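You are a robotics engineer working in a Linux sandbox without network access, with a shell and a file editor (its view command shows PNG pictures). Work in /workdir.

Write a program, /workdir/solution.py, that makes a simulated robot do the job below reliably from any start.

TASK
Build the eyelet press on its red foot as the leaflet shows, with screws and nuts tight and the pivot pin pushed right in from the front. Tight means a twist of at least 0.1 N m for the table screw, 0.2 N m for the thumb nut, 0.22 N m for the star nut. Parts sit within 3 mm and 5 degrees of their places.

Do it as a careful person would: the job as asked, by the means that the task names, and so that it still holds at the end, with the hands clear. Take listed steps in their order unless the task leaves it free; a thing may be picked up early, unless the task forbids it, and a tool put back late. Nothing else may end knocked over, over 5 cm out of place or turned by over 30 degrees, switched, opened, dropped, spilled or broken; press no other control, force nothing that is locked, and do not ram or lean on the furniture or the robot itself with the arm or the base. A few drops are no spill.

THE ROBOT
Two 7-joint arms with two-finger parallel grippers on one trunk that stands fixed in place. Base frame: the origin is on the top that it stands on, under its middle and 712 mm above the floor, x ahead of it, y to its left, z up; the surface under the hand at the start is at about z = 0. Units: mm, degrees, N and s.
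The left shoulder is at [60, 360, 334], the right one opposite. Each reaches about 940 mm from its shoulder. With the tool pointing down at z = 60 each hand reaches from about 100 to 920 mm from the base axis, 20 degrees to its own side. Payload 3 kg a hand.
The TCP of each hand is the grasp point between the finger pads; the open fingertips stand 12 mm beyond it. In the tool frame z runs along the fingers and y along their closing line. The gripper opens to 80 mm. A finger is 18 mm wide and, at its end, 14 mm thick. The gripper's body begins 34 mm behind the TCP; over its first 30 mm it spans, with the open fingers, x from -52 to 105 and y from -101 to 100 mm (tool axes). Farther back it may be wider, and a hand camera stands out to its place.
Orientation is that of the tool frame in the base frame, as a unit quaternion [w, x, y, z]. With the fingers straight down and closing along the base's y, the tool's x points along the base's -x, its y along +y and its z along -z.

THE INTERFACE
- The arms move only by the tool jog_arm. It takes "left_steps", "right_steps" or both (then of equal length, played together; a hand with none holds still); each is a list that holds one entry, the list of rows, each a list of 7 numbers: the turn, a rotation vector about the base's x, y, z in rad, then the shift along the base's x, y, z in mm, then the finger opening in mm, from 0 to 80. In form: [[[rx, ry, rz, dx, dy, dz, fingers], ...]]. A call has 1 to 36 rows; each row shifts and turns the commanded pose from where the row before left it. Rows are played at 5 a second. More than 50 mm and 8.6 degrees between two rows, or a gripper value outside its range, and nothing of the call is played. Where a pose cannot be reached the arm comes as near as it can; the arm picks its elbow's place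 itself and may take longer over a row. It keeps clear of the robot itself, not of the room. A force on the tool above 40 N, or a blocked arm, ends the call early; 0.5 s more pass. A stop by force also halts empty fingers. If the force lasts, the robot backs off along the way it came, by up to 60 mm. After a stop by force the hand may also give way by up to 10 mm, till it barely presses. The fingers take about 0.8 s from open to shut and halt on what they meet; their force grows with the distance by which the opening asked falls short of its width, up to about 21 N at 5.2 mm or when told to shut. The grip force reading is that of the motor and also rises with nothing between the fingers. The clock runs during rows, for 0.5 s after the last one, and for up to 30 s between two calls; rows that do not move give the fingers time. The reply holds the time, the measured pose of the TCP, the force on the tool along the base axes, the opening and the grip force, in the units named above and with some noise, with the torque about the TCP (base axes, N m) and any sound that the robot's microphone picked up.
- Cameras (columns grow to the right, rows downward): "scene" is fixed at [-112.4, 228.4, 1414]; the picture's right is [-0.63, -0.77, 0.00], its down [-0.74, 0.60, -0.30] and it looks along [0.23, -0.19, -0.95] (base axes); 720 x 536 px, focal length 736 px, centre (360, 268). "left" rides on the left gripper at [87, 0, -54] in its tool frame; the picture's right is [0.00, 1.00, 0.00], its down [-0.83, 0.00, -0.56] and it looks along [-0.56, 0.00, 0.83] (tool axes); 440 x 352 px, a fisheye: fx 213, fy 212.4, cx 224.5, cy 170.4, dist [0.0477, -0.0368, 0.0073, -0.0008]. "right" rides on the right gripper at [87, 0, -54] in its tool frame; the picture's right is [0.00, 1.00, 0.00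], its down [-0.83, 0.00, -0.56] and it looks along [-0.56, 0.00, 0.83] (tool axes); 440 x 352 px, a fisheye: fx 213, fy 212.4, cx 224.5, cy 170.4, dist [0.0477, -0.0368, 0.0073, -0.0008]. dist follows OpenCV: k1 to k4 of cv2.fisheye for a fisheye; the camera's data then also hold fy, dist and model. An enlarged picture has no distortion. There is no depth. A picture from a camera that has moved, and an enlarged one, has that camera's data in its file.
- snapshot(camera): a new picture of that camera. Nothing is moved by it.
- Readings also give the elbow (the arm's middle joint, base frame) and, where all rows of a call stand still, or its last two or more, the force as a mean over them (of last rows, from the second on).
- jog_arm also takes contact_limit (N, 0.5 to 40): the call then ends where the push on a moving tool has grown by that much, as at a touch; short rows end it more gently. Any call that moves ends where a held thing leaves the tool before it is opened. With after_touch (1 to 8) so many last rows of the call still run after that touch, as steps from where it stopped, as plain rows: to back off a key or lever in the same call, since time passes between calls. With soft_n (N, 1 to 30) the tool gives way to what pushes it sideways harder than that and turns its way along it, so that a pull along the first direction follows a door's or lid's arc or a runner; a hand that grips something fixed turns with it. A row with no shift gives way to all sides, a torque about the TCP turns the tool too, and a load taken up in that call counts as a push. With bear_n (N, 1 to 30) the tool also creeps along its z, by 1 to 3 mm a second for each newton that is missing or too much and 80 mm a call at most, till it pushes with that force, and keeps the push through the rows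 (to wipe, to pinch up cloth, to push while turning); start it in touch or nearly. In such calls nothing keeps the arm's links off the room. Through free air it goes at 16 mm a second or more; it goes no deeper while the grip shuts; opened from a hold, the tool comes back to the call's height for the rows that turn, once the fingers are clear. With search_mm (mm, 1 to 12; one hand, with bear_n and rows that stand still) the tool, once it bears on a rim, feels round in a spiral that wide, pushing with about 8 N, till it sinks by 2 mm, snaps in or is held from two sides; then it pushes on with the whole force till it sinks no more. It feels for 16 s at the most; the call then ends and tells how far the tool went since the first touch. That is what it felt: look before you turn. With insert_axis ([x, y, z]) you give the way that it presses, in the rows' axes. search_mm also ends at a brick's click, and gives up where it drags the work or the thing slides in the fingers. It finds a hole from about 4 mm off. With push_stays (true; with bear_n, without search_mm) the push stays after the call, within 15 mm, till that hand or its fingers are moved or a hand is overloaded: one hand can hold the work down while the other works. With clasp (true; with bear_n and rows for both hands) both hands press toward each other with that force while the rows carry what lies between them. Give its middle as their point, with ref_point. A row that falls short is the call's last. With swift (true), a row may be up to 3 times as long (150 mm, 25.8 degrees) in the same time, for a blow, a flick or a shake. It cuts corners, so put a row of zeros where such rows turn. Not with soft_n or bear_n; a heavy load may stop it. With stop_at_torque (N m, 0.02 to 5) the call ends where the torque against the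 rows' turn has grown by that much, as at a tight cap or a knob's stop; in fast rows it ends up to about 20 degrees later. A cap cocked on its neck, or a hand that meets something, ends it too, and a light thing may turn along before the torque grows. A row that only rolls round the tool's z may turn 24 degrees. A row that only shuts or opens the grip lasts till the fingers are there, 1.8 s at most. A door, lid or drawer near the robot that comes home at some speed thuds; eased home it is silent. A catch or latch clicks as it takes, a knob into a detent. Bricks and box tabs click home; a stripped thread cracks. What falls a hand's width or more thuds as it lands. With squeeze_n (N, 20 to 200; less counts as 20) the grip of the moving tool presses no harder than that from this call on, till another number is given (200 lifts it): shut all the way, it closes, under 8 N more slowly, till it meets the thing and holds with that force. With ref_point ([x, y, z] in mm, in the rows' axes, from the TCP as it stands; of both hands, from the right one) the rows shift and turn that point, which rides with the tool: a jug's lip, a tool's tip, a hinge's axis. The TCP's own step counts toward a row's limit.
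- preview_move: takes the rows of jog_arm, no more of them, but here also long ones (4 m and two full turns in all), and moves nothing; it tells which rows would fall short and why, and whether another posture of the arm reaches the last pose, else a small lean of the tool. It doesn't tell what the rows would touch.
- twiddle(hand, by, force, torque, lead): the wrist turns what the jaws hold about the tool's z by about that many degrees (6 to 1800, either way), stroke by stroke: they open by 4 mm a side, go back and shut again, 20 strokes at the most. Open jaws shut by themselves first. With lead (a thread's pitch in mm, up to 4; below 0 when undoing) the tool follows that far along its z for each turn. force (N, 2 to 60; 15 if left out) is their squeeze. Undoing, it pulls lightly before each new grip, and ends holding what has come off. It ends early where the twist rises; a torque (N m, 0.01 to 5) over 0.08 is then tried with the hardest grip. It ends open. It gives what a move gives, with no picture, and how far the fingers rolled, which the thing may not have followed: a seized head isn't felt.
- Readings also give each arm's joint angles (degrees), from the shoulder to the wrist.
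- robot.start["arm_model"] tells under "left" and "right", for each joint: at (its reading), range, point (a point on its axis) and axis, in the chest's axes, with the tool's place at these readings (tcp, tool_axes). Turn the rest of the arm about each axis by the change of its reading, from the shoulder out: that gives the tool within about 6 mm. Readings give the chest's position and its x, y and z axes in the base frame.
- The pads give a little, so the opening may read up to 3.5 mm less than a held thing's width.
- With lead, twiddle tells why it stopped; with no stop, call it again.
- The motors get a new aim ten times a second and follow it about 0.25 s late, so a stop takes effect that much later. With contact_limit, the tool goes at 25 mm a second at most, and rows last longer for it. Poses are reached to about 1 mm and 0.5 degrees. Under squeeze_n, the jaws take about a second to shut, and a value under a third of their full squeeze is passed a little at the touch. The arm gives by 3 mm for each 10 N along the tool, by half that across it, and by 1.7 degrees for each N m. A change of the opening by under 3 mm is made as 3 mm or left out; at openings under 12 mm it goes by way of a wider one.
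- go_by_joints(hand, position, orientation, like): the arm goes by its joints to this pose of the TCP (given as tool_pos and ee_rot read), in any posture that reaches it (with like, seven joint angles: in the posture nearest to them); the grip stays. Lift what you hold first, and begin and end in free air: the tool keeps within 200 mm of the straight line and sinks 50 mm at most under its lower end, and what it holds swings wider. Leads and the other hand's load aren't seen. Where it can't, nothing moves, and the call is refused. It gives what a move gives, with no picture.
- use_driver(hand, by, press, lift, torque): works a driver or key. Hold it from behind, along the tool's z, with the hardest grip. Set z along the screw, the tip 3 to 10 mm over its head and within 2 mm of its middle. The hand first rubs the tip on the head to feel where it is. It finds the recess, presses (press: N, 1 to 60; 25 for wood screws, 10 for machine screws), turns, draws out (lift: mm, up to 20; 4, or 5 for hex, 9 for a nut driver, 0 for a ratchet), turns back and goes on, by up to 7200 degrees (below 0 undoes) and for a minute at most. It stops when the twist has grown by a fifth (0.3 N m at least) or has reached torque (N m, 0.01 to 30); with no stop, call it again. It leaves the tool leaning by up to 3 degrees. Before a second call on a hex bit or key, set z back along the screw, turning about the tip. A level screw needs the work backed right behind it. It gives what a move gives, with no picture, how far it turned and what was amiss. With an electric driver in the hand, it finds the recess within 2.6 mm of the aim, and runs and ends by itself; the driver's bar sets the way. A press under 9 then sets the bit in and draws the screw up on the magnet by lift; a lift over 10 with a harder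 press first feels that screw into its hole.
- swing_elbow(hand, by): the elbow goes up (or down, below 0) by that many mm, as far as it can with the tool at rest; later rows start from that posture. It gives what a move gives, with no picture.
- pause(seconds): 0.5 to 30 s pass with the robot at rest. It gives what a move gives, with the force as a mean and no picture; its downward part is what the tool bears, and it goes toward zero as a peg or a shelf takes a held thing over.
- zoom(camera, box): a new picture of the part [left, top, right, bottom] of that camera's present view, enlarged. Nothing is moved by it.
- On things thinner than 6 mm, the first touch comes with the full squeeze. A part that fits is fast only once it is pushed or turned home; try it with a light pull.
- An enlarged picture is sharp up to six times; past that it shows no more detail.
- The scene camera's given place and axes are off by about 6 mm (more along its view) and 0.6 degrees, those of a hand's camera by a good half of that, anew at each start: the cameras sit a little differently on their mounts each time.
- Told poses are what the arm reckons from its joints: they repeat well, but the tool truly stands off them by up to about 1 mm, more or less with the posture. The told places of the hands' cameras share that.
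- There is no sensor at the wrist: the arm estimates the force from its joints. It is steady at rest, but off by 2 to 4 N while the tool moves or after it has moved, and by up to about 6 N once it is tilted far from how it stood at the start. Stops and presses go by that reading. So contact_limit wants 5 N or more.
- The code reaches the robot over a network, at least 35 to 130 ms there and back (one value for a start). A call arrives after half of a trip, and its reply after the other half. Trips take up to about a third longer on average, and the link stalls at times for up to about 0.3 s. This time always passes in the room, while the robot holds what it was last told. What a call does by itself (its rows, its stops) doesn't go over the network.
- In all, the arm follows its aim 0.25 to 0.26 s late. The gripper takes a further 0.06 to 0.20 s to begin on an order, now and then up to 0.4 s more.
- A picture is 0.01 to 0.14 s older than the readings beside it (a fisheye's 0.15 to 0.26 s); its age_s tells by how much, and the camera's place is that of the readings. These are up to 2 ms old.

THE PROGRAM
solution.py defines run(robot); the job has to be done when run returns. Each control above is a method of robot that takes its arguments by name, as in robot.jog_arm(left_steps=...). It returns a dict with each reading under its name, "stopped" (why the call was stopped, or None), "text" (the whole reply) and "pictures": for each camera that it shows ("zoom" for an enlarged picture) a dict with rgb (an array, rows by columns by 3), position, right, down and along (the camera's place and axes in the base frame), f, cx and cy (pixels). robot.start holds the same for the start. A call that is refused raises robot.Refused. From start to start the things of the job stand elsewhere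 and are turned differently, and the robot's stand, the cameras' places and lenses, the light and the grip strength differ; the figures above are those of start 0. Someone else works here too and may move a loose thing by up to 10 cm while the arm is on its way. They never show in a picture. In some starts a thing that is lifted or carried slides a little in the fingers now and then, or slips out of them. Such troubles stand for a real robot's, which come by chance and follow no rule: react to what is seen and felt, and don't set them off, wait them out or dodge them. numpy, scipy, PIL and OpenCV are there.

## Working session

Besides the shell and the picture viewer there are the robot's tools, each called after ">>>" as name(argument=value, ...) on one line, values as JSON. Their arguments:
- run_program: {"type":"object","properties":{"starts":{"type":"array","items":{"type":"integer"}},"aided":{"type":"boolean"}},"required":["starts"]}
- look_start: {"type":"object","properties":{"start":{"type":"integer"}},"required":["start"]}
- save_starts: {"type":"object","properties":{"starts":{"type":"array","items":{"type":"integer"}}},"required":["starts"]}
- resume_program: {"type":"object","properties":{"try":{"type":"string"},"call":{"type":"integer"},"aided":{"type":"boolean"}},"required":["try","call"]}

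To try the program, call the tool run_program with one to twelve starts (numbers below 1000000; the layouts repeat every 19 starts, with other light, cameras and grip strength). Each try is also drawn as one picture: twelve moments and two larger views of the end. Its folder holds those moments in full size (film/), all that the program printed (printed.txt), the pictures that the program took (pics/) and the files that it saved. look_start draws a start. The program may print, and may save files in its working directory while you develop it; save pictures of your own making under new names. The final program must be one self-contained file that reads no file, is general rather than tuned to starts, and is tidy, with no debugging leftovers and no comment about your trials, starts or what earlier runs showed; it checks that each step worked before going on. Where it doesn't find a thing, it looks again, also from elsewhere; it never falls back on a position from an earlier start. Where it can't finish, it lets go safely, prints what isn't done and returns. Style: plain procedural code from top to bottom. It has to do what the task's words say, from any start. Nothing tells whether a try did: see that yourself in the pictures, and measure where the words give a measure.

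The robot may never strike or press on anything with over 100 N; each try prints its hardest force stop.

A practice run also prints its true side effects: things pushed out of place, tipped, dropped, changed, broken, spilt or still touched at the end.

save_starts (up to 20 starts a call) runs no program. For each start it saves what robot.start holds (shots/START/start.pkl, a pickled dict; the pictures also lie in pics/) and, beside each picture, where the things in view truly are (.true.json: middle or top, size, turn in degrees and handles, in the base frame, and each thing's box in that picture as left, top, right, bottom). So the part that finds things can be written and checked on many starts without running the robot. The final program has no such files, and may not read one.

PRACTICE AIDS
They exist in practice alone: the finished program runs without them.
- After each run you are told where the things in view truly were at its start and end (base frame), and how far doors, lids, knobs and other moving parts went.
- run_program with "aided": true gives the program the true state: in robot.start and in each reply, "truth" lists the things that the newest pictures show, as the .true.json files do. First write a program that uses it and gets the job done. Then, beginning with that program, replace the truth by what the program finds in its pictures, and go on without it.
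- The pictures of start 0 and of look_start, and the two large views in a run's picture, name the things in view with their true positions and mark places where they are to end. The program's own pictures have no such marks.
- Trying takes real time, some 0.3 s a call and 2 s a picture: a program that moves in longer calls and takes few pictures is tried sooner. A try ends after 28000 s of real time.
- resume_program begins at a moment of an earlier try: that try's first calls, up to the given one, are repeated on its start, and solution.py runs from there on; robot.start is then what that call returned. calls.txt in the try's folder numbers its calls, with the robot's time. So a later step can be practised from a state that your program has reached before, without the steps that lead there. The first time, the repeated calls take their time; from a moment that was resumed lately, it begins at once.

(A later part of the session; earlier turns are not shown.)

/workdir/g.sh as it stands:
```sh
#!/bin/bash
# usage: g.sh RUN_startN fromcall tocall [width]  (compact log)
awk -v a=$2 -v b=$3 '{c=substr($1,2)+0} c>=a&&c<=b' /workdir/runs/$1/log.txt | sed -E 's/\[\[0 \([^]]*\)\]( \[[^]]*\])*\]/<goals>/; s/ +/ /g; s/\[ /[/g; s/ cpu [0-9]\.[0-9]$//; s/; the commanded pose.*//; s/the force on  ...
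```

```bash
cd /workdir && cat dev/survey.py dev/change.py
```

```text
LOOSE = ['tray', 'driver', 'table', 'anvil', 'guide', 'thumb', 'tube', 'arm', 'spring', 'collar', 'star', 'lever']
TRAY_PLACES = dict(screw1=frame((-73.2, 52, 8)), screw2=frame((-30, 52, 8)), ram=frame((72.1, 52, 8)), pin=frame((69.75, -56, 20)))
CELLS = [np.array([x, y, 0.]) for x in (110, 330, 550) for y in range(-770, 700, 220)]
HIGH = 425.


def begin(robot):
    state.update(robot=robot, reading=dict(robot.start), lens={}, mount={}, whites={}, things={}, placed=[], homes={},
                 trail={}, held={}, width={}, opening=dict(left=80., right=80.), plans={}, tried=None, failed=[], doubted=[],
                 done=set(), surveys=0, chance=np.random.default_rng(0))
    for camera in (*HANDS, 'scene'):
        picture = ask('snapshot', camera=camera)['pictures'][camera]
        place = inv(tool(camera) if camera in HANDS else np.eye(4)) @ camera_pose(picture)
        state['lens'][camera], state['mount'][camera], state['whites'][camera] = dict(picture, place=place), np.eye(4), []
    for hand in HANDS:
        glide(hand, raised(tool(hand), 520 - tool(hand)[2, 3]))


def visit(hand, pose, floor=100.):
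    """Takes the tool to a pose in free air, if it can get there."""
    around = surroundings(state['things'], other_arm(hand), floor)
    joints = posture_for(hand, [pose], around, carried_balls(hand), read(hand, 'joint angles'))[1]
    if joints is None or joint_room(joints) < 8 or clearance(hand, joints[None], around, carried_balls(hand))[0] < 15:
        return False
    try:
        travel(hand, joints, floor)
    except Blocked:
        return False
    jog(hand, [STILL] * 2)
    return True


def park(hand, floor=100., choices=None):
    options = rests(hand)[:choices]
    if np.abs(options - read(hand, 'joint angles')).max(1).min() > 12:
        travel(hand, options[0], floor)


def overview(camera):
    """Pictures of the top from where the camera is: close ones for the parts and wide ones for the tall things."""
    eye = ((tool(camera) if camera in HANDS else np.eye(4)) @ state['lens'][camera]['place'])[:3, 3]
    close = [look(camera, cell, 185) for cell in CELLS if np.linalg.norm((cell - eye)[:2]) < .8 * eye[2]]
    wide = [look(camera, (480, y, 130), 400) for y in (-150, 300)]
    return [view for view in close if view], [view for view in wide if view]


def survey():
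    """Pictures of the whole top from high above, each time from other places."""
    floor = 100. if 'fan' in state['things'] and 'leaflet' in state['things'] else HIGH
    taken, (x, aside, tilt) = [], ((340, 0, 20), (250, -90, 12), (430, 90, 28))[state['surveys'] % 3]
    state['surveys'] += 1
    for hand in HANDS:
        park(hand, floor)
    for hand in HANDS:
        park(hand, floor, 1)
    taken.append(overview('scene'))
    for hand, places in (('left', (290, 20)), ('right', (-190, -480))):
        for y in places:
            if visit(hand, frame((x, y + aside, 520), 0, tilt) @ FLIP, floor):
                taken.append(overview(hand))
        park(hand, floor)
    return sum((close for close, _ in taken), []), sum((wide for _, wide in taken), [])


def calibrate(camera, views, loose):
    """Fits the camera's mount, and within the given looseness the foot's place, to pictures of the foot."""
    foot, mount, sightings = state['things']['foot'], state['mount'][camera], []
    for view in views:
        middle = dict(view, aim=carry(foot, (50, 0, 0)))
        guesses = suggest(middle, 36, [('foot', LEVEL, yaw_of(foot) + np.array([-2, 0, 2]))], 1.5)
        if guesses:
            pose, score, _ = settle('foot', max(guesses, key=lambda guess: guess[0])[2], [view], (4, 6, .6, 3), (12, 8, 5, 3))
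            if score > .3:
                sightings.append((screened(view, 'foot', pose, all_things()), inv(eye_of(view)) @ pose))
    if len(sightings) < .6 * len(views) or not sightings:
        return False
    views = [view for view, _ in sightings]
    spread = np.r_[6, 6, 8, .6, .6, .6, loose, loose, loose / 3]

    def placed(x):
        return [inv(view['told'] @ mount @ nudge(x[:6])) @ foot @ nudge([x[6], x[7], 0, 0, 0, x[8]]) for view in views]

    def misses(x):
        marks = [[0, -40, 20], [0, 40, 20], [117, 0, 20], [117, 0, 100]]
        return np.r_[np.ravel([carry(a, marks) - carry(b, marks) for a, (_, b) in zip(placed(x), sightings)]), x / spread]
    x = least_squares(misses, np.zeros(9), loss='soft_l1').x
    x += fit(MODELS['foot'], views, lambda more: placed(x + more), spread / 2, (8, 5, 4, 3, 2, 2))
    state['mount'][camera], state['things']['foot'] = mount @ nudge(x[:6]), foot @ nudge([x[6], x[7], 0, 0, 0, x[8]])
    return True


def calibrate_hand(hand):
    park(OTHER[hand])
    views, foot = [], state['things']['foot']
    for turn, height in ((0, 170), (90, 250), (180, 170), (270, 250)):
        for more, higher in ((0, 0), (30, 0), (-30, 0), (0, 90), (45, 90), (-45, 90)):
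            if visit(hand, foot @ frame((40, -10, height + higher), turn + more) @ FLIP):
                views += [look(hand, carry(foot, (x, 0, 20)), 75) for x in (0, 100)]
                break
    views = [view for view in views if view]
    if len(views) < 4 or not calibrate(hand, views, 8):
        raise Trouble(f'the {hand} camera could not be set by the foot')


def find_standing(names, views):
    """Finds things that stand the right way up; the tray brings the small parts that are kept in it."""
    things = state['things']
    missing = find(names, views, 120)
    for name in (name for name in names if name not in missing):
        if name in LYING:
            things[name][2, 3] -= min(0, lowest(name, things[name]))
        else:
            things[name][2, 3] = 0 if name == 'tray' else level_at(things[name][:3, 3], without(things, name))
    if 'tray' in names and 'tray' in things:
        things.update({name: things['tray'] @ place for name, place in without(TRAY_PLACES, *state['homes']).items()})
    return missing


def take_stock(_):
    """Finds everything on the top and sets the cameras by the foot."""
    close, wide, missing, things = [], [], ['foot', 'leaflet', 'fan'], state['things']
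    for _ in range(3):
        if missing:
            more_close, more_wide = survey()
            close, wide = close + more_close, wide + more_wide
            missing = (find([name for name in missing if name == 'foot'], more_close, 120, slack=7)
                       + find([name for name in missing if name != 'foot'], wide, 330, step=6, slack=7))
    if missing:
        raise Trouble('not found: ' + ', '.join(missing))
    things['foot'][2, 3] = 0
    for hand in HANDS:
        calibrate_hand(hand)
    if not calibrate('scene', best_views(things['foot'], [view for view in close if view['camera'] == 'scene'], 'foot'), .01):
        close = [view for view in close if view['camera'] != 'scene']
    for name, yaws in (('leaflet', [0]), ('fan', range(-10, 11, 5))):
        guesses = [things[name] @ frame((-35, 0, 0), yaw) @ frame((35, 0, 0)) for yaw in yaws]
        fits = [settle(name, guess, wide, (10, .1, .01, 3), (8, 5, 3, 2), 1.5) for guess in guesses]
        things[name] = max(fits, key=lambda row: row[1])[0]
    state['first map'] = top_map(close)
    missing = find_standing(LOOSE, close)
    for _ in range(2):
        missing = missing and find_standing(missing, survey()[0])
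    state['first seen'] = dict(things)


def close_views(name, pose, count=2, margin=15):
    """Pictures of a thing's place from several sides, taken by a free hand from as near as it gets."""
    views, middle = [], ball_of(name, pose)[:3]
    hands = sorted(set(HANDS) - set(state['held']), key=lambda hand: np.linalg.norm(SHOULDER[hand] - middle))
    offsets = [(0, 0, 140), (0, 0, 220), *[(*side, 160) for side in disc(200, sides=6)], *[(*side, 260) for side in disc(340, sides=8)]]
    for offset, hand, yaw in product(offsets, hands, (0, 120, 240, 60, 180, 300)):
        if len(views) < count:
            park(OTHER[hand])
            if visit(hand, frame(middle + offset, yaw) @ FLIP):
                views += regard(hand, name, pose, margin)
    return views


def ways_to_rest(name, level=0):
    """Rows of the name, a pose in which the thing may rest on this level, and the yaws in which it is looked for."""
    rows = UPRIGHT[kind(name)][:1]
    for tilt, roll in FALLEN.get(kind(name), ()):
        step = 360 if tilt == 180 and kind(name) in AXES else 4 if ball_of(name, LEVEL)[3] > 40 else 10
        rows.append((grounded(name, frame(tilt=tilt, roll=roll)), range(0, 360, step)))
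    return [(name, raised(pose, level), yaws) for pose, yaws in rows]


def levelled(name, pose):
    """The pose of a round thing, spun about its axis so that the fingers would close on it along a level line."""
    axis = AXES.get(kind(name))
    spins = [pose] if axis is None else [pose @ nudge([0, 0, 0, *angle * np.eye(3)[axis]]) for angle in range(360)]
    return max(spins, key=lambda spun: spun[2, 0 if axis == 2 else 2])


def examine(name, place, hints):
    """Searches round a place from near by, for the thing resting in any way or leaning. Gives rows of a score and a pose."""
    views, things, rows = close_views(name, place, 3, 40), all_things(), []
    middle = ball_of(name, place)[:3]
    poses = [pose for pose in [place, *hints] if np.linalg.norm((ball_of(name, pose)[:3] - middle)[:2]) < 50]
    levels = {level_at(middle + [*shift, 0], things) for shift in [(0, 0), *disc(30, sides=4), *disc(70, sides=8)]}
    if 'arm' in state['placed'] and max(levels) > 15:
        levels.add(seat_of('spring')[2, 3])
    for level in levels:
        poses += [raised(pose, level - lowest(name, pose)) for _, _, pose in candidates(ways_to_rest(name, level), views, 45, 1.5, 0, 6)
                  if level_at(ball_of(name, pose)[:3], things) < level + ball_of(name, grounded(name, pose))[2]]
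    for pose in poses if views else ():
        for less, spread in ((0, (2, .3, .01, 3)), (.05, (4, 8, 10, 6))):
            seen, score, sight = settle(name, pose, views, spread, things=things)
            if lowest(name, seen) > min(8, lowest(name, pose)) - 1.5 and not overlap(name, seen, without(things, 'foot', *state['placed'])):
                rows.append((score * min(1, sight) - less, raised(seen, max(0, -lowest(name, seen)))))
    return rows


def hints_for(name):
    """Poses in which a lost thing may be: where it was last, in its seat, or standing or leaning in a hole of the tray."""
    hints = state['trail'].get(name, [])[:3]
    if name in SEATS and SEATS[name][0] in ['foot', *state['placed']]:
        hints += [raised(seat_of(name), height) for height in np.arange(0, SEATS[name][2] + 4, 7)]
    for other, place in TRAY_PLACES.items():
        if kind(other) == kind(name) and 'tray' in state['things']:
            leans = [frame((0, 0, 5), yaw, 25) for yaw in range(0, 360, 45) if kind(name) == 'screw']
            hints += [state['things']['tray'] @ place @ lean for lean in [LEVEL, *leans]]
    return hints


def search(name, views):
    """Finds a lost thing, however it lies: the views suggest places, and a hand looks at these from near by."""
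    hints, changes = hints_for(name), change_map(views)

    def weighed(rows):
        return [(score + min(.22 * novelty(name, pose, views, changes), .03)
                 - .07 * min(2, sum(alike(pose, other, 8, 181) for other in state['doubted'])), pose) for score, pose in rows]
    likely = [(score, pose) for score, _, pose in candidates(ways_to_rest(name), views, 120, count=10)] + new_spots(name, views, changes)
    likely = [(score - (np.linalg.norm((pose - hints[0])[:2, 3]) / 3000 if name in state['trail'] else 0), pose) for score, pose in likely]
    places = [pose for score, pose in sorted(weighed(likely), key=first, reverse=True) if score > 0]
    rows, been = [(.27, None)], []
    for place in [*places[:2], *hints, *places[2:]]:
        fresh = all(np.linalg.norm((ball_of(name, place) - ball_of(name, other))[:2]) > 30 for other in been)
        if max(rows, key=first)[0] < .42 and len(been) < 8 and fresh:
            been.append(place)
            rows += weighed(examine(name, place, hints))
    pose = max(rows, key=first)[1]
    if pose is None:
        state['doubted'] += [place for place in been if not any(place is hint for hint in hints)]
    else:
        standing = frame((*pose[:2, 3], level_at(pose[:3, 3], state['things'])), yaw_of(pose))
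        state['things'][name] = levelled(name, standing if alike(pose, standing, 2.5, 4) else pose)


def forget(name):
    """Notes that a thing is no longer where it was."""
    state['trail'].setdefault(name, []).insert(0, state['things'].pop(name))


def doubt(name):
    """Notes that what was taken for this thing may be something else."""
    state['doubted'].append(state['things'][name])
    forget(name)


def refresh():
    """Looks over the whole top again, and searches for the things that are not where they were noted."""
    views, things = survey()[0], state['things']
    for name in LOOSE:
        seen = name in things and name not in state['placed'] and best_views(things[name], views, name)
        if seen:
            _, score, sight = settle(name, things[name], seen, (1, .1, .01, 1), slack=1.5)
            if sight > .5 and score < .75 * SURE.get(name, .4):
                forget(name)
    if 'tray' not in things:
        find_standing(['tray'], views)
    for name in ['driver', *SEATS]:
        if name not in all_things():
            search(name, views)
# The top, as a grid of points 2 mm apart.
GRID = np.moveaxis(np.mgrid[-60:690:2., -880:660:2., 0:1][..., 0], 0, -1)
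LEAST_CHANGE = .05


def from_scene(views):
    return [view for view in views if view['camera'] == 'scene']


def top_map(views):
    """The tone in which the scene camera shows each cell of the grid; not a number where it has no view."""
    tones = np.full(GRID.shape, np.nan, np.float32)
    for view in from_scene(views):
        pixels = np.float32(project(view, carry(inv(eye_of(view)), GRID)))
        shown = ((pixels > 3) & (pixels < view['size'] - 3)).all(2)
        tones[shown] = cv2.remap(cv2.GaussianBlur(view['tone'], (0, 0), 1.5), pixels - .5, None, cv2.INTER_LINEAR)[shown]
    return tones


def change_map(views):
    """How far the scene camera shows the surroundings of each cell changed since the first look; not a number where it can't tell."""
    tones, before = top_map(views), state['first map']
    shared = np.isfinite(tones - before).all(2)
    tones -= np.median((tones - before)[shared], axis=0) if shared.any() else 0
    change = np.nan_to_num(np.maximum(tones - cv2.dilate(before, None), cv2.erode(before, None) - tones).max(2))
    return np.where(shared, cv2.dilate(cv2.erode(change, np.ones((2, 2))), np.ones((7, 7))), np.nan)


def cells_behind(points):
    """The cells of the grid that the scene camera has behind these points."""
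    eye = (state['lens']['scene']['place'] @ state['mount']['scene'])[:3, 3]
    cells = (eye + (points - eye) * eye[2] / (eye[2] - points[:, 2:]) - GRID[0, 0])[:, :2] / 2
    return tuple(np.clip(np.round(cells).astype(int), 0, np.subtract(GRID.shape[:2], 1)).T)


def novelty(name, pose, views, changes):
    """1 if the scene camera shows a change where the thing would be, -1 if it shows none, 0 if it can't tell."""
    points = points_of({name: pose})[::5]
    for view in best_views(pose, from_scene(views), name):
        shown = ~hidden(carry(inv(eye_of(view)), points), np.zeros(3), screened(view, name, pose, all_things())['blockers'])
        if shown.mean() > .3 and not alike(pose, state['first seen'].get(name, pose), 5, 181):
            return np.median(np.nan_to_num(np.sign(changes[cells_behind(points[shown])] - LEAST_CHANGE)))
    return 0


def new_spots(name, views, changes):
    """Rows of a score and a pose of the thing, for each changed spot that is not the old or the new place of a thing."""
    before, now, known = state['first seen'], all_things(), np.zeros(changes.shape, np.uint8)
    still = [other for other in before if other in now and alike(before[other], now[other], 2, 2)]
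    for layout in (before, now):
        known[cells_behind(points_of(without(layout, *still)))] = 1
    known = cv2.dilate(known, np.ones((9, 9))) > 0
    patches = cv2.connectedComponents(np.uint8(changes > LEAST_CHANGE))[1]
    count, spots = cv2.connectedComponents(cv2.morphologyEx(np.uint8((patches > 0) & ~known), cv2.MORPH_OPEN, np.ones((7, 7))))
    size, rows = np.prod(np.sort(np.ptp(model_of(name)['skin'], axis=0))[1:] + 10) / 4, []
    for spot in (spots == label for label in range(1, count)):
        pose, alone = frame(GRID[spot].mean(0)) @ grounded(name, LEVEL), not np.isin(patches[spot], patches[known]).any()
        if novelty(name, pose, views, changes) > 0:
            view = best_views(pose, from_scene(views), name)[0]
            pixels = np.clip(project(view, carry(inv(eye_of(view)), GRID[spot])).astype(int), 0, view['size'] - 1)
            tint = np.quantile(colour_match(name, colours_of(view, pixels)), .93)
            rows.append((min(np.median(changes[spot]), .25) * (1 + tint + alone) - .1 * abs(np.log(spot.sum() / size)), pose))
    return rows
```

```bash
cd /workdir && grep -n "guide" runs/067_start124/log.txt | cut -c1-230 | head -70
```

```text
37:[131 103s]    found guide (289.2 -408.9 -1.5 | 0.8 0.0 -0.0) 0.40 0.37 0.31 0.30
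230:[642 1031s] plan_move guide <dict> [[0 (333.6 5.4 20.0 | -89.8 0.0 0.0)]] [(0.0 0.0 0.0 | 0.0 0.0 0.0)] 26.50 <function firm at 0x7f5323282160> 36  -> None cpu 38.6
231:[642 1031s] plan_move guide <dict> <32> {limit=36 anyhow=False} -> <right tilt 45 cost 1 20 wait -45 at (289.2 -408.9 17.1 | 0.8 45.0 -0.0) top [ 289. -409.  162.]> cpu 32.8
232:[642 1031s] plan_move guide <dict> [[0 (333.6 5.4 20.0 | -89.8 0.0 0.0)]] [(0.0 0.0 0.0 | 0.0 0.0 0.0)] 26.50 <function firm at 0x7f5323282160> 36  -> <left tilt -15 cost 6 17 wait 30 at (360.0 -420.0 15.7 | -45.0 -15.0 0.0) t
233:[649 1072s]    fit guide [185]  d [-0.57 -1.3  -0.  ] [-0.   -0.   -0.76] score 0.19 sight 1.00
234:[649 1072s] take guide <right tilt 45 cost 1 20 wait -45 at (289.2 -408.9 17.1 | 0.8 45.0 -0.0) top [ 289. -409.  162.]> RAISED Trouble('the guide is not where it was')
235:[649 1072s] TROUBLE mount guide the guide is not where it was
246:[734 1113s] MARK search guide
247:[734 1113s]    found guide (614.0 -406.7 14.3 | 178.4 14.5 -180.0) 0.46 0.45 0.45 0.43 0.35 0.34 0.33 0.33 0.33 0.31
248:[748 1155s]    found guide (259.2 -407.9 13.3 | 0.2 14.5 -180.0) 0.16 0.14 0.14 0.14 0.12 0.12
249:[748 1155s] EXAMINE guide [ 295.46 -364.63    8.98] views 254 256 0.16 (259.8 -407.5 14.2 | 0.3 14.5 180.0) 0.14 (292.0 -331.5 14.2 | 1.2 14.5 180.0)
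250:[768 1187s]    found guide (621.7 -738.7 14.0 | -89.3 14.5 -180.0) 0.27 0.26 0.25 0.25 0.25 0.17
251:[768 1187s] EXAMINE guide [ 615.99 -738.21    9.39] views 257 259 0.26 (621.3 -738.8 14.2 | -89.3 14.5 -180.0) 0.23 (614.0 -694.4 14.2 | 177.8 14.5 180.0)
252:[780 1209s]    found guide (300.2 -365.8 12.5 | 0.9 14.5 -180.0) 0.21 0.21 0.18 0.15 0.14 0.13
253:[780 1209s] EXAMINE guide [ 289.15 -408.96    9.  ] views 260 262 0.18 (245.9 -405.2 0.0 | -89.8 0.0 -0.0) 0.17 (299.9 -366.0 14.2 | 0.0 14.5 -180.0)
254:[794 1238s]    found guide (288.8 47.8 25.6 | -179.6 -0.0 0.0) 0.16 0.11 0.11 0.11 0.11 0.07
255:[794 1238s]    found guide (287.7 1.6 39.4 | 0.3 90.0 0.0) 0.15 0.12 0.12 0.11 0.09 0.07
256:[794 1238s]    found guide (296.5 41.1 51.8 | -89.2 -0.0 -90.0) 0.11 0.10 0.10 0.09 0.08 0.07
257:[794 1238s] EXAMINE guide [333.62   5.38  29.  ] views 263 265 0.12 (290.1 -15.9 44.8 | -34.1 90.0 -34.4) 0.12 (287.6 47.2 26.5 | -179.6 -3.9 -0.1)
258:[807 1270s]    found guide (288.4 -692.2 10.3 | 180.0 14.5 180.0) 0.24 0.20 0.20 0.18 0.15 0.15
259:[807 1270s] EXAMINE guide [ 293.7  -700.38    7.97] views 266 268 0.16 (252.1 -733.1 14.2 | 89.7 14.5 -180.0) 0.15 (292.6 -699.3 14.2 | 89.3 14.5 180.0)
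260:[820 1295s]    found guide (256.6 304.7 11.1 | 0.2 14.5 180.0) 0.26 0.23 0.22 0.22 0.19 0.14
261:[820 1295s] EXAMINE guide [252.3  302.11   8.89] views 269 271 0.26 (248.8 302.4 14.2 | -179.8 14.5 180.0) 0.25 (249.0 302.4 14.2 | -179.9 14.5 180.0)
262:[834 1324s]    found guide (578.3 -406.8 13.3 | 179.2 14.5 -180.0) 0.20 0.19 0.18 0.16 0.16 0.10
263:[834 1324s] EXAMINE guide [ 616.32 -406.83    9.42] views 272 274 0.19 (577.7 -406.4 14.2 | -179.3 14.5 -180.0) 0.17 (576.5 -375.5 24.0 | -178.3 0.0 -90.0)
264:[850 1356s]    found guide (118.0 -235.6 12.8 | 120.4 14.5 -180.0) 0.12 0.12 0.11 0.11 0.10 0.09
265:[850 1356s] EXAMINE guide [ 153.65 -206.63    9.  ] views 275 277 0.11 (121.6 -227.9 18.0 | 130.1 90.0 0.0) 0.10 (118.2 -235.3 14.2 | 119.9 14.5 -180.0)
266:[850 1356s] RESULT guide False
268:[850 1356s] TROUBLE mount guide the guide is not to be found
279:[937 1400s] MARK search guide
280:[937 1400s]    found guide (294.8 -406.3 14.1 | -0.0 14.5 180.0) 0.50 0.49 0.48 0.45 0.40 0.40 0.39 0.38 0.37 0.34
281:[950 1441s]    found guide (247.3 -404.4 13.2 | 90.3 14.5 -180.0) 0.25 0.24 0.21 0.21 0.20 0.20
282:[950 1441s] EXAMINE guide [ 292.56 -406.29    9.23] views 351 353 0.22 (248.1 -404.0 14.2 | 91.1 14.5 -180.0) 0.21 (257.6 -413.2 14.2 | 0.2 14.5 -180.0)
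283:[964 1468s]    found guide (256.9 -363.5 13.6 | -1.3 14.5 180.0) 0.23 0.23 0.21 0.18 0.14 0.10
284:[964 1468s] EXAMINE guide [ 250.52 -402.73    8.54] views 354 356 0.24 (257.5 -409.7 14.2 | -2.5 14.5 180.0) 0.18 (255.3 -367.6 14.2 | 89.8 14.5 180.0)
285:[978 1496s]    found guide (290.1 -15.9 44.9 | -177.8 90.0 -178.2) 0.13 0.13 0.11 0.10 0.08 0.07
286:[978 1496s]    found guide (287.7 1.7 39.3 | 0.2 90.0 0.0) 0.15 0.13 0.12 0.10 0.08 0.06
287:[978 1496s]    found guide (345.6 47.3 48.6 | -92.6 90.0 -92.8) 0.16 0.15 0.13 0.10 0.10 0.09
288:[978 1496s] EXAMINE guide [333.62   5.38  29.  ] views 357 359 0.13 (290.0 4.0 44.8 | -166.6 90.0 -166.6) 0.12 (290.4 5.5 46.0 | -177.4 90.0 -177.2)
289:[993 1527s]    found guide (128.7 103.8 13.9 | -89.4 14.5 180.0) 0.18 0.17 0.16 0.12 0.10 0.10
290:[993 1527s] EXAMINE guide [135.35 106.19   7.16] views 360 362 0.16 (128.7 103.7 14.2 | -89.4 14.5 180.0) 0.15 (128.7 115.3 14.2 | 89.7 14.5 -180.0)
291:[1008 1556s]    found guide (281.0 294.6 15.4 | -5.9 90.0 173.9) 0.26 0.25 0.20 0.19 0.17 0.17
292:[1008 1556s] EXAMINE guide [249.5  299.04   8.34] views 363 365 0.24 (249.2 302.3 14.3 | -179.4 14.5 -180.0) 0.21 (256.2 304.8 14.2 | 0.2 14.5 -180.0)
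293:[1029 1597s]    found guide (622.6 294.9 12.3 | -87.8 14.5 -180.0) 0.34 0.29 0.28 0.25 0.24 0.24
294:[1029 1597s] EXAMINE guide [623.32 260.9    5.53] views 366 368 0.27 (600.5 304.0 18.0 | -160.2 -90.0 -19.7) 0.26 (600.5 301.4 18.0 | -1.4 90.0 -1.5)
295:[1045 1629s]    found guide (267.7 -32.7 12.6 | 90.3 14.5 180.0) 0.22 0.21 0.20 0.19 0.18 0.14
296:[1045 1629s] EXAMINE guide [247.87 -75.75   8.34] views 369 371 0.18 (267.6 -32.8 14.2 | 90.3 14.5 180.0) 0.17 (245.9 -69.7 14.2 | 89.9 14.5 -180.0)
297:[1045 1629s] RESULT guide False
299:[1045 1629s] TROUBLE mount guide the guide is not to be found
310:[1134 1673s] MARK search guide
311:[1134 1673s]    found guide (252.9 -408.4 12.5 | 178.5 14.5 -180.0) 0.42 0.40 0.38 0.35 0.34 0.34 0.34 0.32 0.31 0.28
312:[1144 1710s]    found guide (256.9 -364.4 13.5 | -1.3 14.5 180.0) 0.24 0.19 0.15 0.15 0.14 0.12
313:[1144 1710s] EXAMINE guide [ 255.16 -408.5     7.62] views 445 447 0.15 (250.8 -409.6 14.2 | 178.1 14.5 -180.0) 0.15 (255.2 -362.5 14.2 | 0.2 14.5 180.0)
314:[1159 1740s]    found guide (255.3 -411.2 13.4 | -1.3 14.5 180.0) 0.24 0.23 0.22 0.20 0.15 0.14
315:[1159 1740s] EXAMINE guide [ 255.02 -365.83    9.44] views 448 450 0.23 (255.4 -411.1 14.2 | -1.8 14.5 180.0) 0.21 (251.4 -401.9 16.6 | 91.3 10.5 179.1)
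316:[1170 1763s]    found guide (245.5 -404.9 -0.2 | -90.2 0.0 -0.0) 0.21 0.19 0.16 0.15 0.15 0.14
317:[1170 1763s] EXAMINE guide [ 289.15 -408.96    9.  ] views 451 453 0.19 (245.7 -404.9 0.0 | -90.1 0.0 -0.0) 0.16 (265.4 -378.7 18.0 | 64.2 90.0 153.9)
318:[1184 1792s]    found guide (290.2 -15.3 45.0 | -143.1 90.0 -143.4) 0.14 0.13 0.09 0.08 0.08 0.08
319:[1184 1792s]    found guide (287.5 1.3 38.7 | 28.1 90.0 27.7) 0.16 0.13 0.12 0.10 0.08 0.08
320:[1184 1792s]    found guide (345.6 47.1 48.8 | 168.0 90.0 167.6) 0.19 0.16 0.14 0.14 0.08 0.07
321:[1184 1792s] EXAMINE guide [333.62   5.38  29.  ] views 454 456 0.15 (345.4 47.4 46.0 | 164.2 90.0 163.8) 0.13 (321.6 46.5 46.0 | 42.8 81.7 -135.3)
322:[1198 1824s]    found guide (248.6 302.0 12.8 | -179.8 14.5 180.0) 0.28 0.26 0.24 0.24 0.17 0.16
323:[1198 1824s] EXAMINE guide [253.63 303.92   7.38] views 457 459 0.24 (249.1 302.5 14.2 | 179.9 14.5 180.0) 0.20 (256.4 303.4 14.2 | 0.2 14.5 -180.0)
324:[1198 1824s] RESULT guide False
326:[1198 1824s] TROUBLE mount guide the guide is not to be found
337:[1283 1869s] MARK search guide
338:[1283 1869s]    found guide (614.1 -737.8 13.9 | 173.4 14.5 -180.0) 0.45 0.44 0.43 0.41 0.40 0.37 0.32 0.32 0.29 0.27
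339:[1297 1912s]    found guide (258.4 -365.1 12.6 | -1.7 14.5 180.0) 0.17 0.14 0.14 0.14 0.13 0.13
340:[1297 1912s] EXAMINE guide [ 296.26 -365.86    6.42] views 528 530 0.14 (257.0 -364.0 14.2 | -1.1 14.5 -180.0) 0.13 (297.9 -368.6 14.2 | 89.0 14.5 -180.0)
341:[1311 1941s]    found guide (245.2 -405.0 -0.8 | -90.1 0.0 0.0) 0.22 0.21 0.18 0.15 0.14 0.13
```

```bash
cd /workdir && ./g.sh 067_start140 150 470 230
```

```text
[150 154s] take arm <left tilt 0 cost 1 12 wait -45 at (386.9 98.6 70.0 | -79.6 0 0) top [387. 99. 215.]> -> None
[153 157s] fit arm [93] hold d [0.39 -0.02 -0.82] [0.02 0.33 0 ] score 0.46 sight 0.91
[154 164s] bring left <65> -> <left tilt -0 cost 1 0 wait -45 at (439.8 10.2 69.3 | -89.9 0 -0.1) top [440. 10. 214.]>
[155 167s] > jog_arm stopped in row 15 (left hand): contact
[160 177s] fit arm [94, 95] d [0.86 -0.03 -0.01] [0. 0 0.19] score 0.49 sight 2.00
[160 177s] set_down left <65> -> None
[160 177s] make_room table <goals> 55 .any_plan_for at 0x7ff0d78fbe20> -> True cpu 15.5
[160 177s] plan_move table <goals> 25.00  55 -> <left tilt 15 cost 4 9 wait -45 at (305.3 123.8 15.7 | -97.5 15.0 0) top [305. 124. 161.]>
[164 185s] fit table [96] d [0.15 -0.46 0.01] [0 0 -0.08] score 0.65 sight 1.00
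[166 191s] fit table [97] d [0.57 -0.49 0.04] [0 0 -0.1] score 0.65 sight 1.00
[172 199s] fit table [98] hold d [0.14 0.35 0 ] [-0.04 -0.09 0.01] score 0.51 sight 0.79
[174 206s] take table <left tilt 15 cost 4 9 wait -45 at (305.3 123.8 15.7 | -97.5 15.0 0) top [305. 124. 161.]> -> None
[174 206s] MARK held table
[177 209s] fit table [99] hold d [0.15 0.19 -0.63] [-0.03 0.24 -0.02] score 0.70 sight 0.79
[178 214s] bring left <goals> 25.00 -> <left tilt 15 cost 1 0 wait -45 at (333.5 -35.7 36.2 | -89.9 15.2 0) top [334. -36. 161.]>
[181 216s] fit table [101] hold d [0.53 0.06 -0.43] [-0.01 -0.32 -0.03] score 0.77 sight 0.78
[181 216s] fit table [100, 101] hold d [0.39 0 -0.02] [0.02 -0.13 0 ] score 0.70 sight 1.59
[182 216s] fit foot [100, 101, 102] d [0.11 0.35 0.01] [0. 0 -0.08] score 0.27 sight 0.10
[188 223s] aim left table (0.0 0 0.0 | 0 0.0 0) [0 0 -1.] -> (333.6 -35.8 36.2 | 90.0 -15.3 -180.0)
[189 225s] > jog_arm stopped in row 5 (left hand): contact
[189 225s] push_home left table (333.6 -35.8 36.2 | 90.0 -15.3 -180.0) [0 0 -1.] -> True
[189 225s] left 0.46903372074569205
[194 233s] fit table [103, 104] d [1.32 -0.4 0.86] [-0.48 -0.16 0.26] score 0.74 sight 2.00
[194 233s] MARK mount table
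[194 233s] plan_move screw1 <24> 25.00  36 -> <left tilt 0 cost 1 1 wait -45 at (408.6 -258.2 35.0 | -39.8 0 0) top [409. -258. 160.]>
[198 239s] fit screw1 [105] d [-0.16 -0.26 0 ] [0. 0 0.] score 0.58 sight 0.59
[200 244s] fit screw1 [106] d [0.34 -0.17 0 ] [0 0 0] score 0.57 sight 0.63
[206 252s] fit screw1 [107] hold d [-0.12 0 0 ] [0. 0 0] score 0.31 sight 0.22
[208 259s] take screw1 <left tilt 0 cost 1 1 wait -45 at (408.6 -258.2 35.0 | -39.8 0 0) top [409. -258. 160.]> -> None
[208 259s] MARK held screw1
[212 264s] fit screw1 [108] hold d [0.06 0.1 -0.52] [-0.03 0.16 0 ] score 0.44 sight 0.45
[213 269s] bring left <24> 25.00 -> <left tilt 0 cost 1 0 wait -45 at (334.0 -7.5 43.6 | 0.1 0 0.0) top [334. -7. 169.]>
[216 271s] fit screw1 [110] hold d [-0.1 0.03 -0.4 ] [0 -0.21 0 ] score 0.42 sight 0.45
[216 271s] fit screw1 [109, 110] hold d [-0.29 0.02 -0.01] [0.01 -0.01 0 ] score 0.45 sight 0.90
[217 271s] fit foot [109, 110, 111] d [-1.06 0.51 0 ] [0. 0 -0.24] score 0.61 sight 0.58
[223 278s] aim left screw1 (0.0 0 0.0 | 90.0 0 0.0) [0 0 -1.] -> (332.8 -7.0 43.6 | 179.9 0 180.0)
[224 279s] > jog_arm stopped in row 4 (left hand): contact
[224 279s] stuck, left 11.6
[225 296s] > jog_arm the left tool went since the first touch: [4.5, 1.4, -2.0]
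[225 296s] pushed, left 9.7
[226 297s] > jog_arm stopped in row 3 (left hand): contact
[226 297s] stuck, left 9.5
[227 301s] pushed, left 8.7
[228 302s] > jog_arm stopped in row 4 (left hand): contact
[228 302s] stuck, left 8.0
[229 306s] pushed, left 3.8
[230 308s] > jog_arm stopped in row 4 (left hand): contact
[230 308s] stuck, left 2.4
[231 311s] pushed, left -2.7
[232 312s] push_home left screw1 (332.8 -7.0 43.6 | 179.9 0 180.0) [0 0 -1.] -> False
[233 314s] TROUBLE mount screw1 the screw1 did not go home
[246 336s] fit table [112, 113] d [-3.03 0.84 -0.16] [-0.07 -0.31 -0.73] score 0.82 sight 1.68
[246 336s] MARK mount table
[246 336s] MARK held screw1
[253 349s] fit screw1 [114] hold d [-0.11 -0.04 -10.44] [0.01 -0.04 0 ] score 0.20 sight 0.46
[253 349s] fit screw1 [114] hold d [0. -0.01 0 ] [0. -0.01 0 ] score 0.06 sight 0.45
[254 354s] bring left <24> 25.00 -> <left tilt 0 cost 9 0 wait -45 at (333.8 -7.4 43.6 | -179.9 0 0.0) top [334. -7. 169.]>
[257 355s] fit screw1 [116] hold d [-0.06 0.03 -4.08] [-0.01 -0.05 0 ] score 0.26 sight 0.46
[257 355s] fit screw1 [116] hold d [-0.04 0.03 -0.01] [-0.01 -0.01 0 ] score 0.25 sight 0.45
[257 355s] fit screw1 [115, 116] hold d [-0.25 0.05 -0.01] [-0.02 -0.01 0 ] score 0.24 sight 0.90
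[258 355s] fit foot [115, 116, 117] d [-0.54 -0.94 0.01] [0 0 -0.07] score 0.56 sight 0.59
[264 363s] aim left screw1 (0.0 0 0.0 | -90.0 0 0.0) [0 0 -1.] -> (333.6 -8.3 43.6 | 0 0 -180.0)
[265 365s] > jog_arm stopped in row 11 (left hand): contact
[265 365s] push_home left screw1 (333.6 -8.3 43.6 | 0 0 -180.0) [0 0 -1.] -> True
[265 365s] left -0.29171683877385135
[270 374s] fit screw1 [118, 119] d [0.2 0.44 -0.52] [-0.14 0.07 0 ] score 0.15 sight 1.15
[282 392s] fit screw1 [120, 121] d [-1.94 0.93 -0.04] [-0.27 -0.61 0.01] score 0.26 sight 1.30
[282 392s] MARK mount screw1
[282 392s] plan_move screw2 <24> 25.00  36 -> <left tilt 0 cost 1 1 wait -45 at (412.5 -301.2 35.0 | 35.2 0 0) top [412. -301. 160.]>
[291 409s] fit screw2 [122] d [-0.6 0.27 0 ] [0 0 0] score 0.62 sight 0.62
[293 414s] fit screw2 [123] d [-0.5 0.23 0 ] [0. 0 0] score 0.54 sight 0.63
[302 426s] fit screw2 [124] hold d [-0.04 0.03 0 ] [0 0 0] score 0.35 sight 0.22
[304 433s] take screw2 <left tilt 0 cost 1 1 wait -45 at (412.5 -301.2 35.0 | 35.2 0 0) top [412. -301. 160.]> -> None
[304 433s] MARK held screw2
[308 440s] fit screw2 [125] hold d [0.06 0.11 0.09] [-0.03 0.11 0 ] score 0.38 sight 0.45
[309 445s] bring left <24> 25.00 -> <left tilt -0 cost 1 0 wait -45 at (333.8 -63.5 42.9 | -119.9 -0.1 0) top [334. -63. 168.]>
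[312 446s] fit screw2 [127] hold d [-0.02 0.04 -0.24] [-0.01 -0.03 0 ] score 0.29 sight 0.45
[312 446s] fit screw2 [126, 127] hold d [-0.21 0.08 -0.01] [-0.02 -0.01 0 ] score 0.34 sight 0.91
[313 446s] fit foot [126, 127, 128] d [-0.13 -0.36 0.01] [0 0 -0.15] score 0.49 sight 0.28
[319 453s] aim left screw2 (0.0 0 0.0 | -30.0 0 0.0) [0 0 -1.] -> (333.7 -63.6 42.9 | 59.9 0.1 -180.0)
[320 455s] > jog_arm stopped in row 5 (left hand): contact
[320 455s] stuck, left 11.8
[321 460s] > jog_arm the left tool went since the first touch: [-3.3, 0.9, -8.2] / stopped in row 5 (left hand): it sank and bears again, or is held from two sides
[321 460s] pushed, left 3.7
[322 461s] > jog_arm stopped in row 3 (left hand): contact
[322 461s] stuck, left 3.7
[323 464s] pushed, left 3.7
[324 466s] > jog_arm stopped in row 3 (left hand): contact
[324 466s] stuck, left 3.5
[325 469s] pushed, left 3.3
[326 471s] > jog_arm stopped in row 3 (left hand): contact
[326 471s] stuck, left 2.9
[327 474s] pushed, left -1.1
[328 475s] push_home left screw2 (333.7 -63.6 42.9 | 59.9 0.1 -180.0) [0 0 -1.] -> True
[328 475s] left -1.2084537455736069
[334 486s] fit screw2 [129, 130] d [0.17 -0.47 0.06] [0.06 0.1 0.01] score 0.29 sight 1.15
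[334 486s] MARK mount screw2
[334 486s] <left tilt 0 cost 3 0 wait -45 at (333.9 -63.5 41.0 | -29.9 0 0.0) top [334. -63. 166.]> 120
[340 501s] fit foot [131, 132] d [-0.55 0.49 0 ] [0. 0 -0.15] score 0.56 sight 0.45
[347 513s] > jog_arm stopped in row 21 (left hand): contact
[351 518s] stroke 121 -0.06
[352 521s] height 5.7 5.7
[355 526s] stroke 119 -0.17
[356 528s] height 5.3 5.3
[359 532s] stroke 121 0.04
[360 535s] height 5.0 5.0
[364 540s] stroke 120 -0.20
[366 542s] fit screw2 [133] hold d [-0.11 0.05 -0.24] [0 0 0] score 0.34 sight 0.48
[366 542s] height 4.7 4.4
[369 546s] stroke 120 0.05
[370 548s] height 4.3 4.1
[374 554s] stroke 121 0.02
[375 556s] height 4.0 3.8
[380 562s] stroke 120 0.02
[381 564s] height 3.7 3.4
[384 570s] stroke 120 0.02
[386 572s] fit screw2 [134] hold d [-0.18 0.11 0.29] [0 0 0] score 0.41 sight 0.46
[386 572s] height 3.3 3.4
[390 577s] stroke 120 -0.01
[391 579s] height 3.0 3.0
[394 584s] stroke 120 0.13
[395 586s] height 2.7 2.7
[398 590s] stroke 120 0.24
[399 592s] height 2.3 2.4
[403 598s] stroke 120 -0.10
[405 600s] fit screw2 [135] hold d [-0.12 0.05 -0.92] [0 0 0] score 0.36 sight 0.46
[405 600s] height 2.0 1.1
[409 605s] stroke 121 -0.08
[410 607s] height 1.7 0.8
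[413 613s] stroke 120 -0.03
[414 615s] height 1.3 0.5
[417 620s] stroke 120 0.15
[418 622s] height 1.0 0.1
[421 627s] stroke 120 -0.10
[423 629s] fit screw2 [136] hold d [-0.12 0.09 0.82] [0 0 0] score 0.36 sight 0.46
[423 629s] height 0.7 0.8
[426 633s] stroke 120 0.04
[427 635s] height 0.3 0.5
[430 639s] stroke 117 0.01
[432 641s] fit screw2 [137] hold d [-0.16 0.1 0.18] [0 0 0] score 0.41 sight 0.46
[432 641s] height 0 0.3
[436 648s] MARK run_down screw2
[436 648s] <left tilt 0 cost 2 0 wait -45 at (333.8 -7.5 41.0 | -109.9 0 0) top [334. -7. 166.]> 120
[441 664s] fit foot [140, 141] d [0.31 0.24 0 ] [0. 0 -0.12] score 0.42 sight 0.16
[444 671s] > jog_arm stopped in row 17 (left hand): contact
[444 671s] TROUBLE run_down screw1 the fingers met something at the screw1
```

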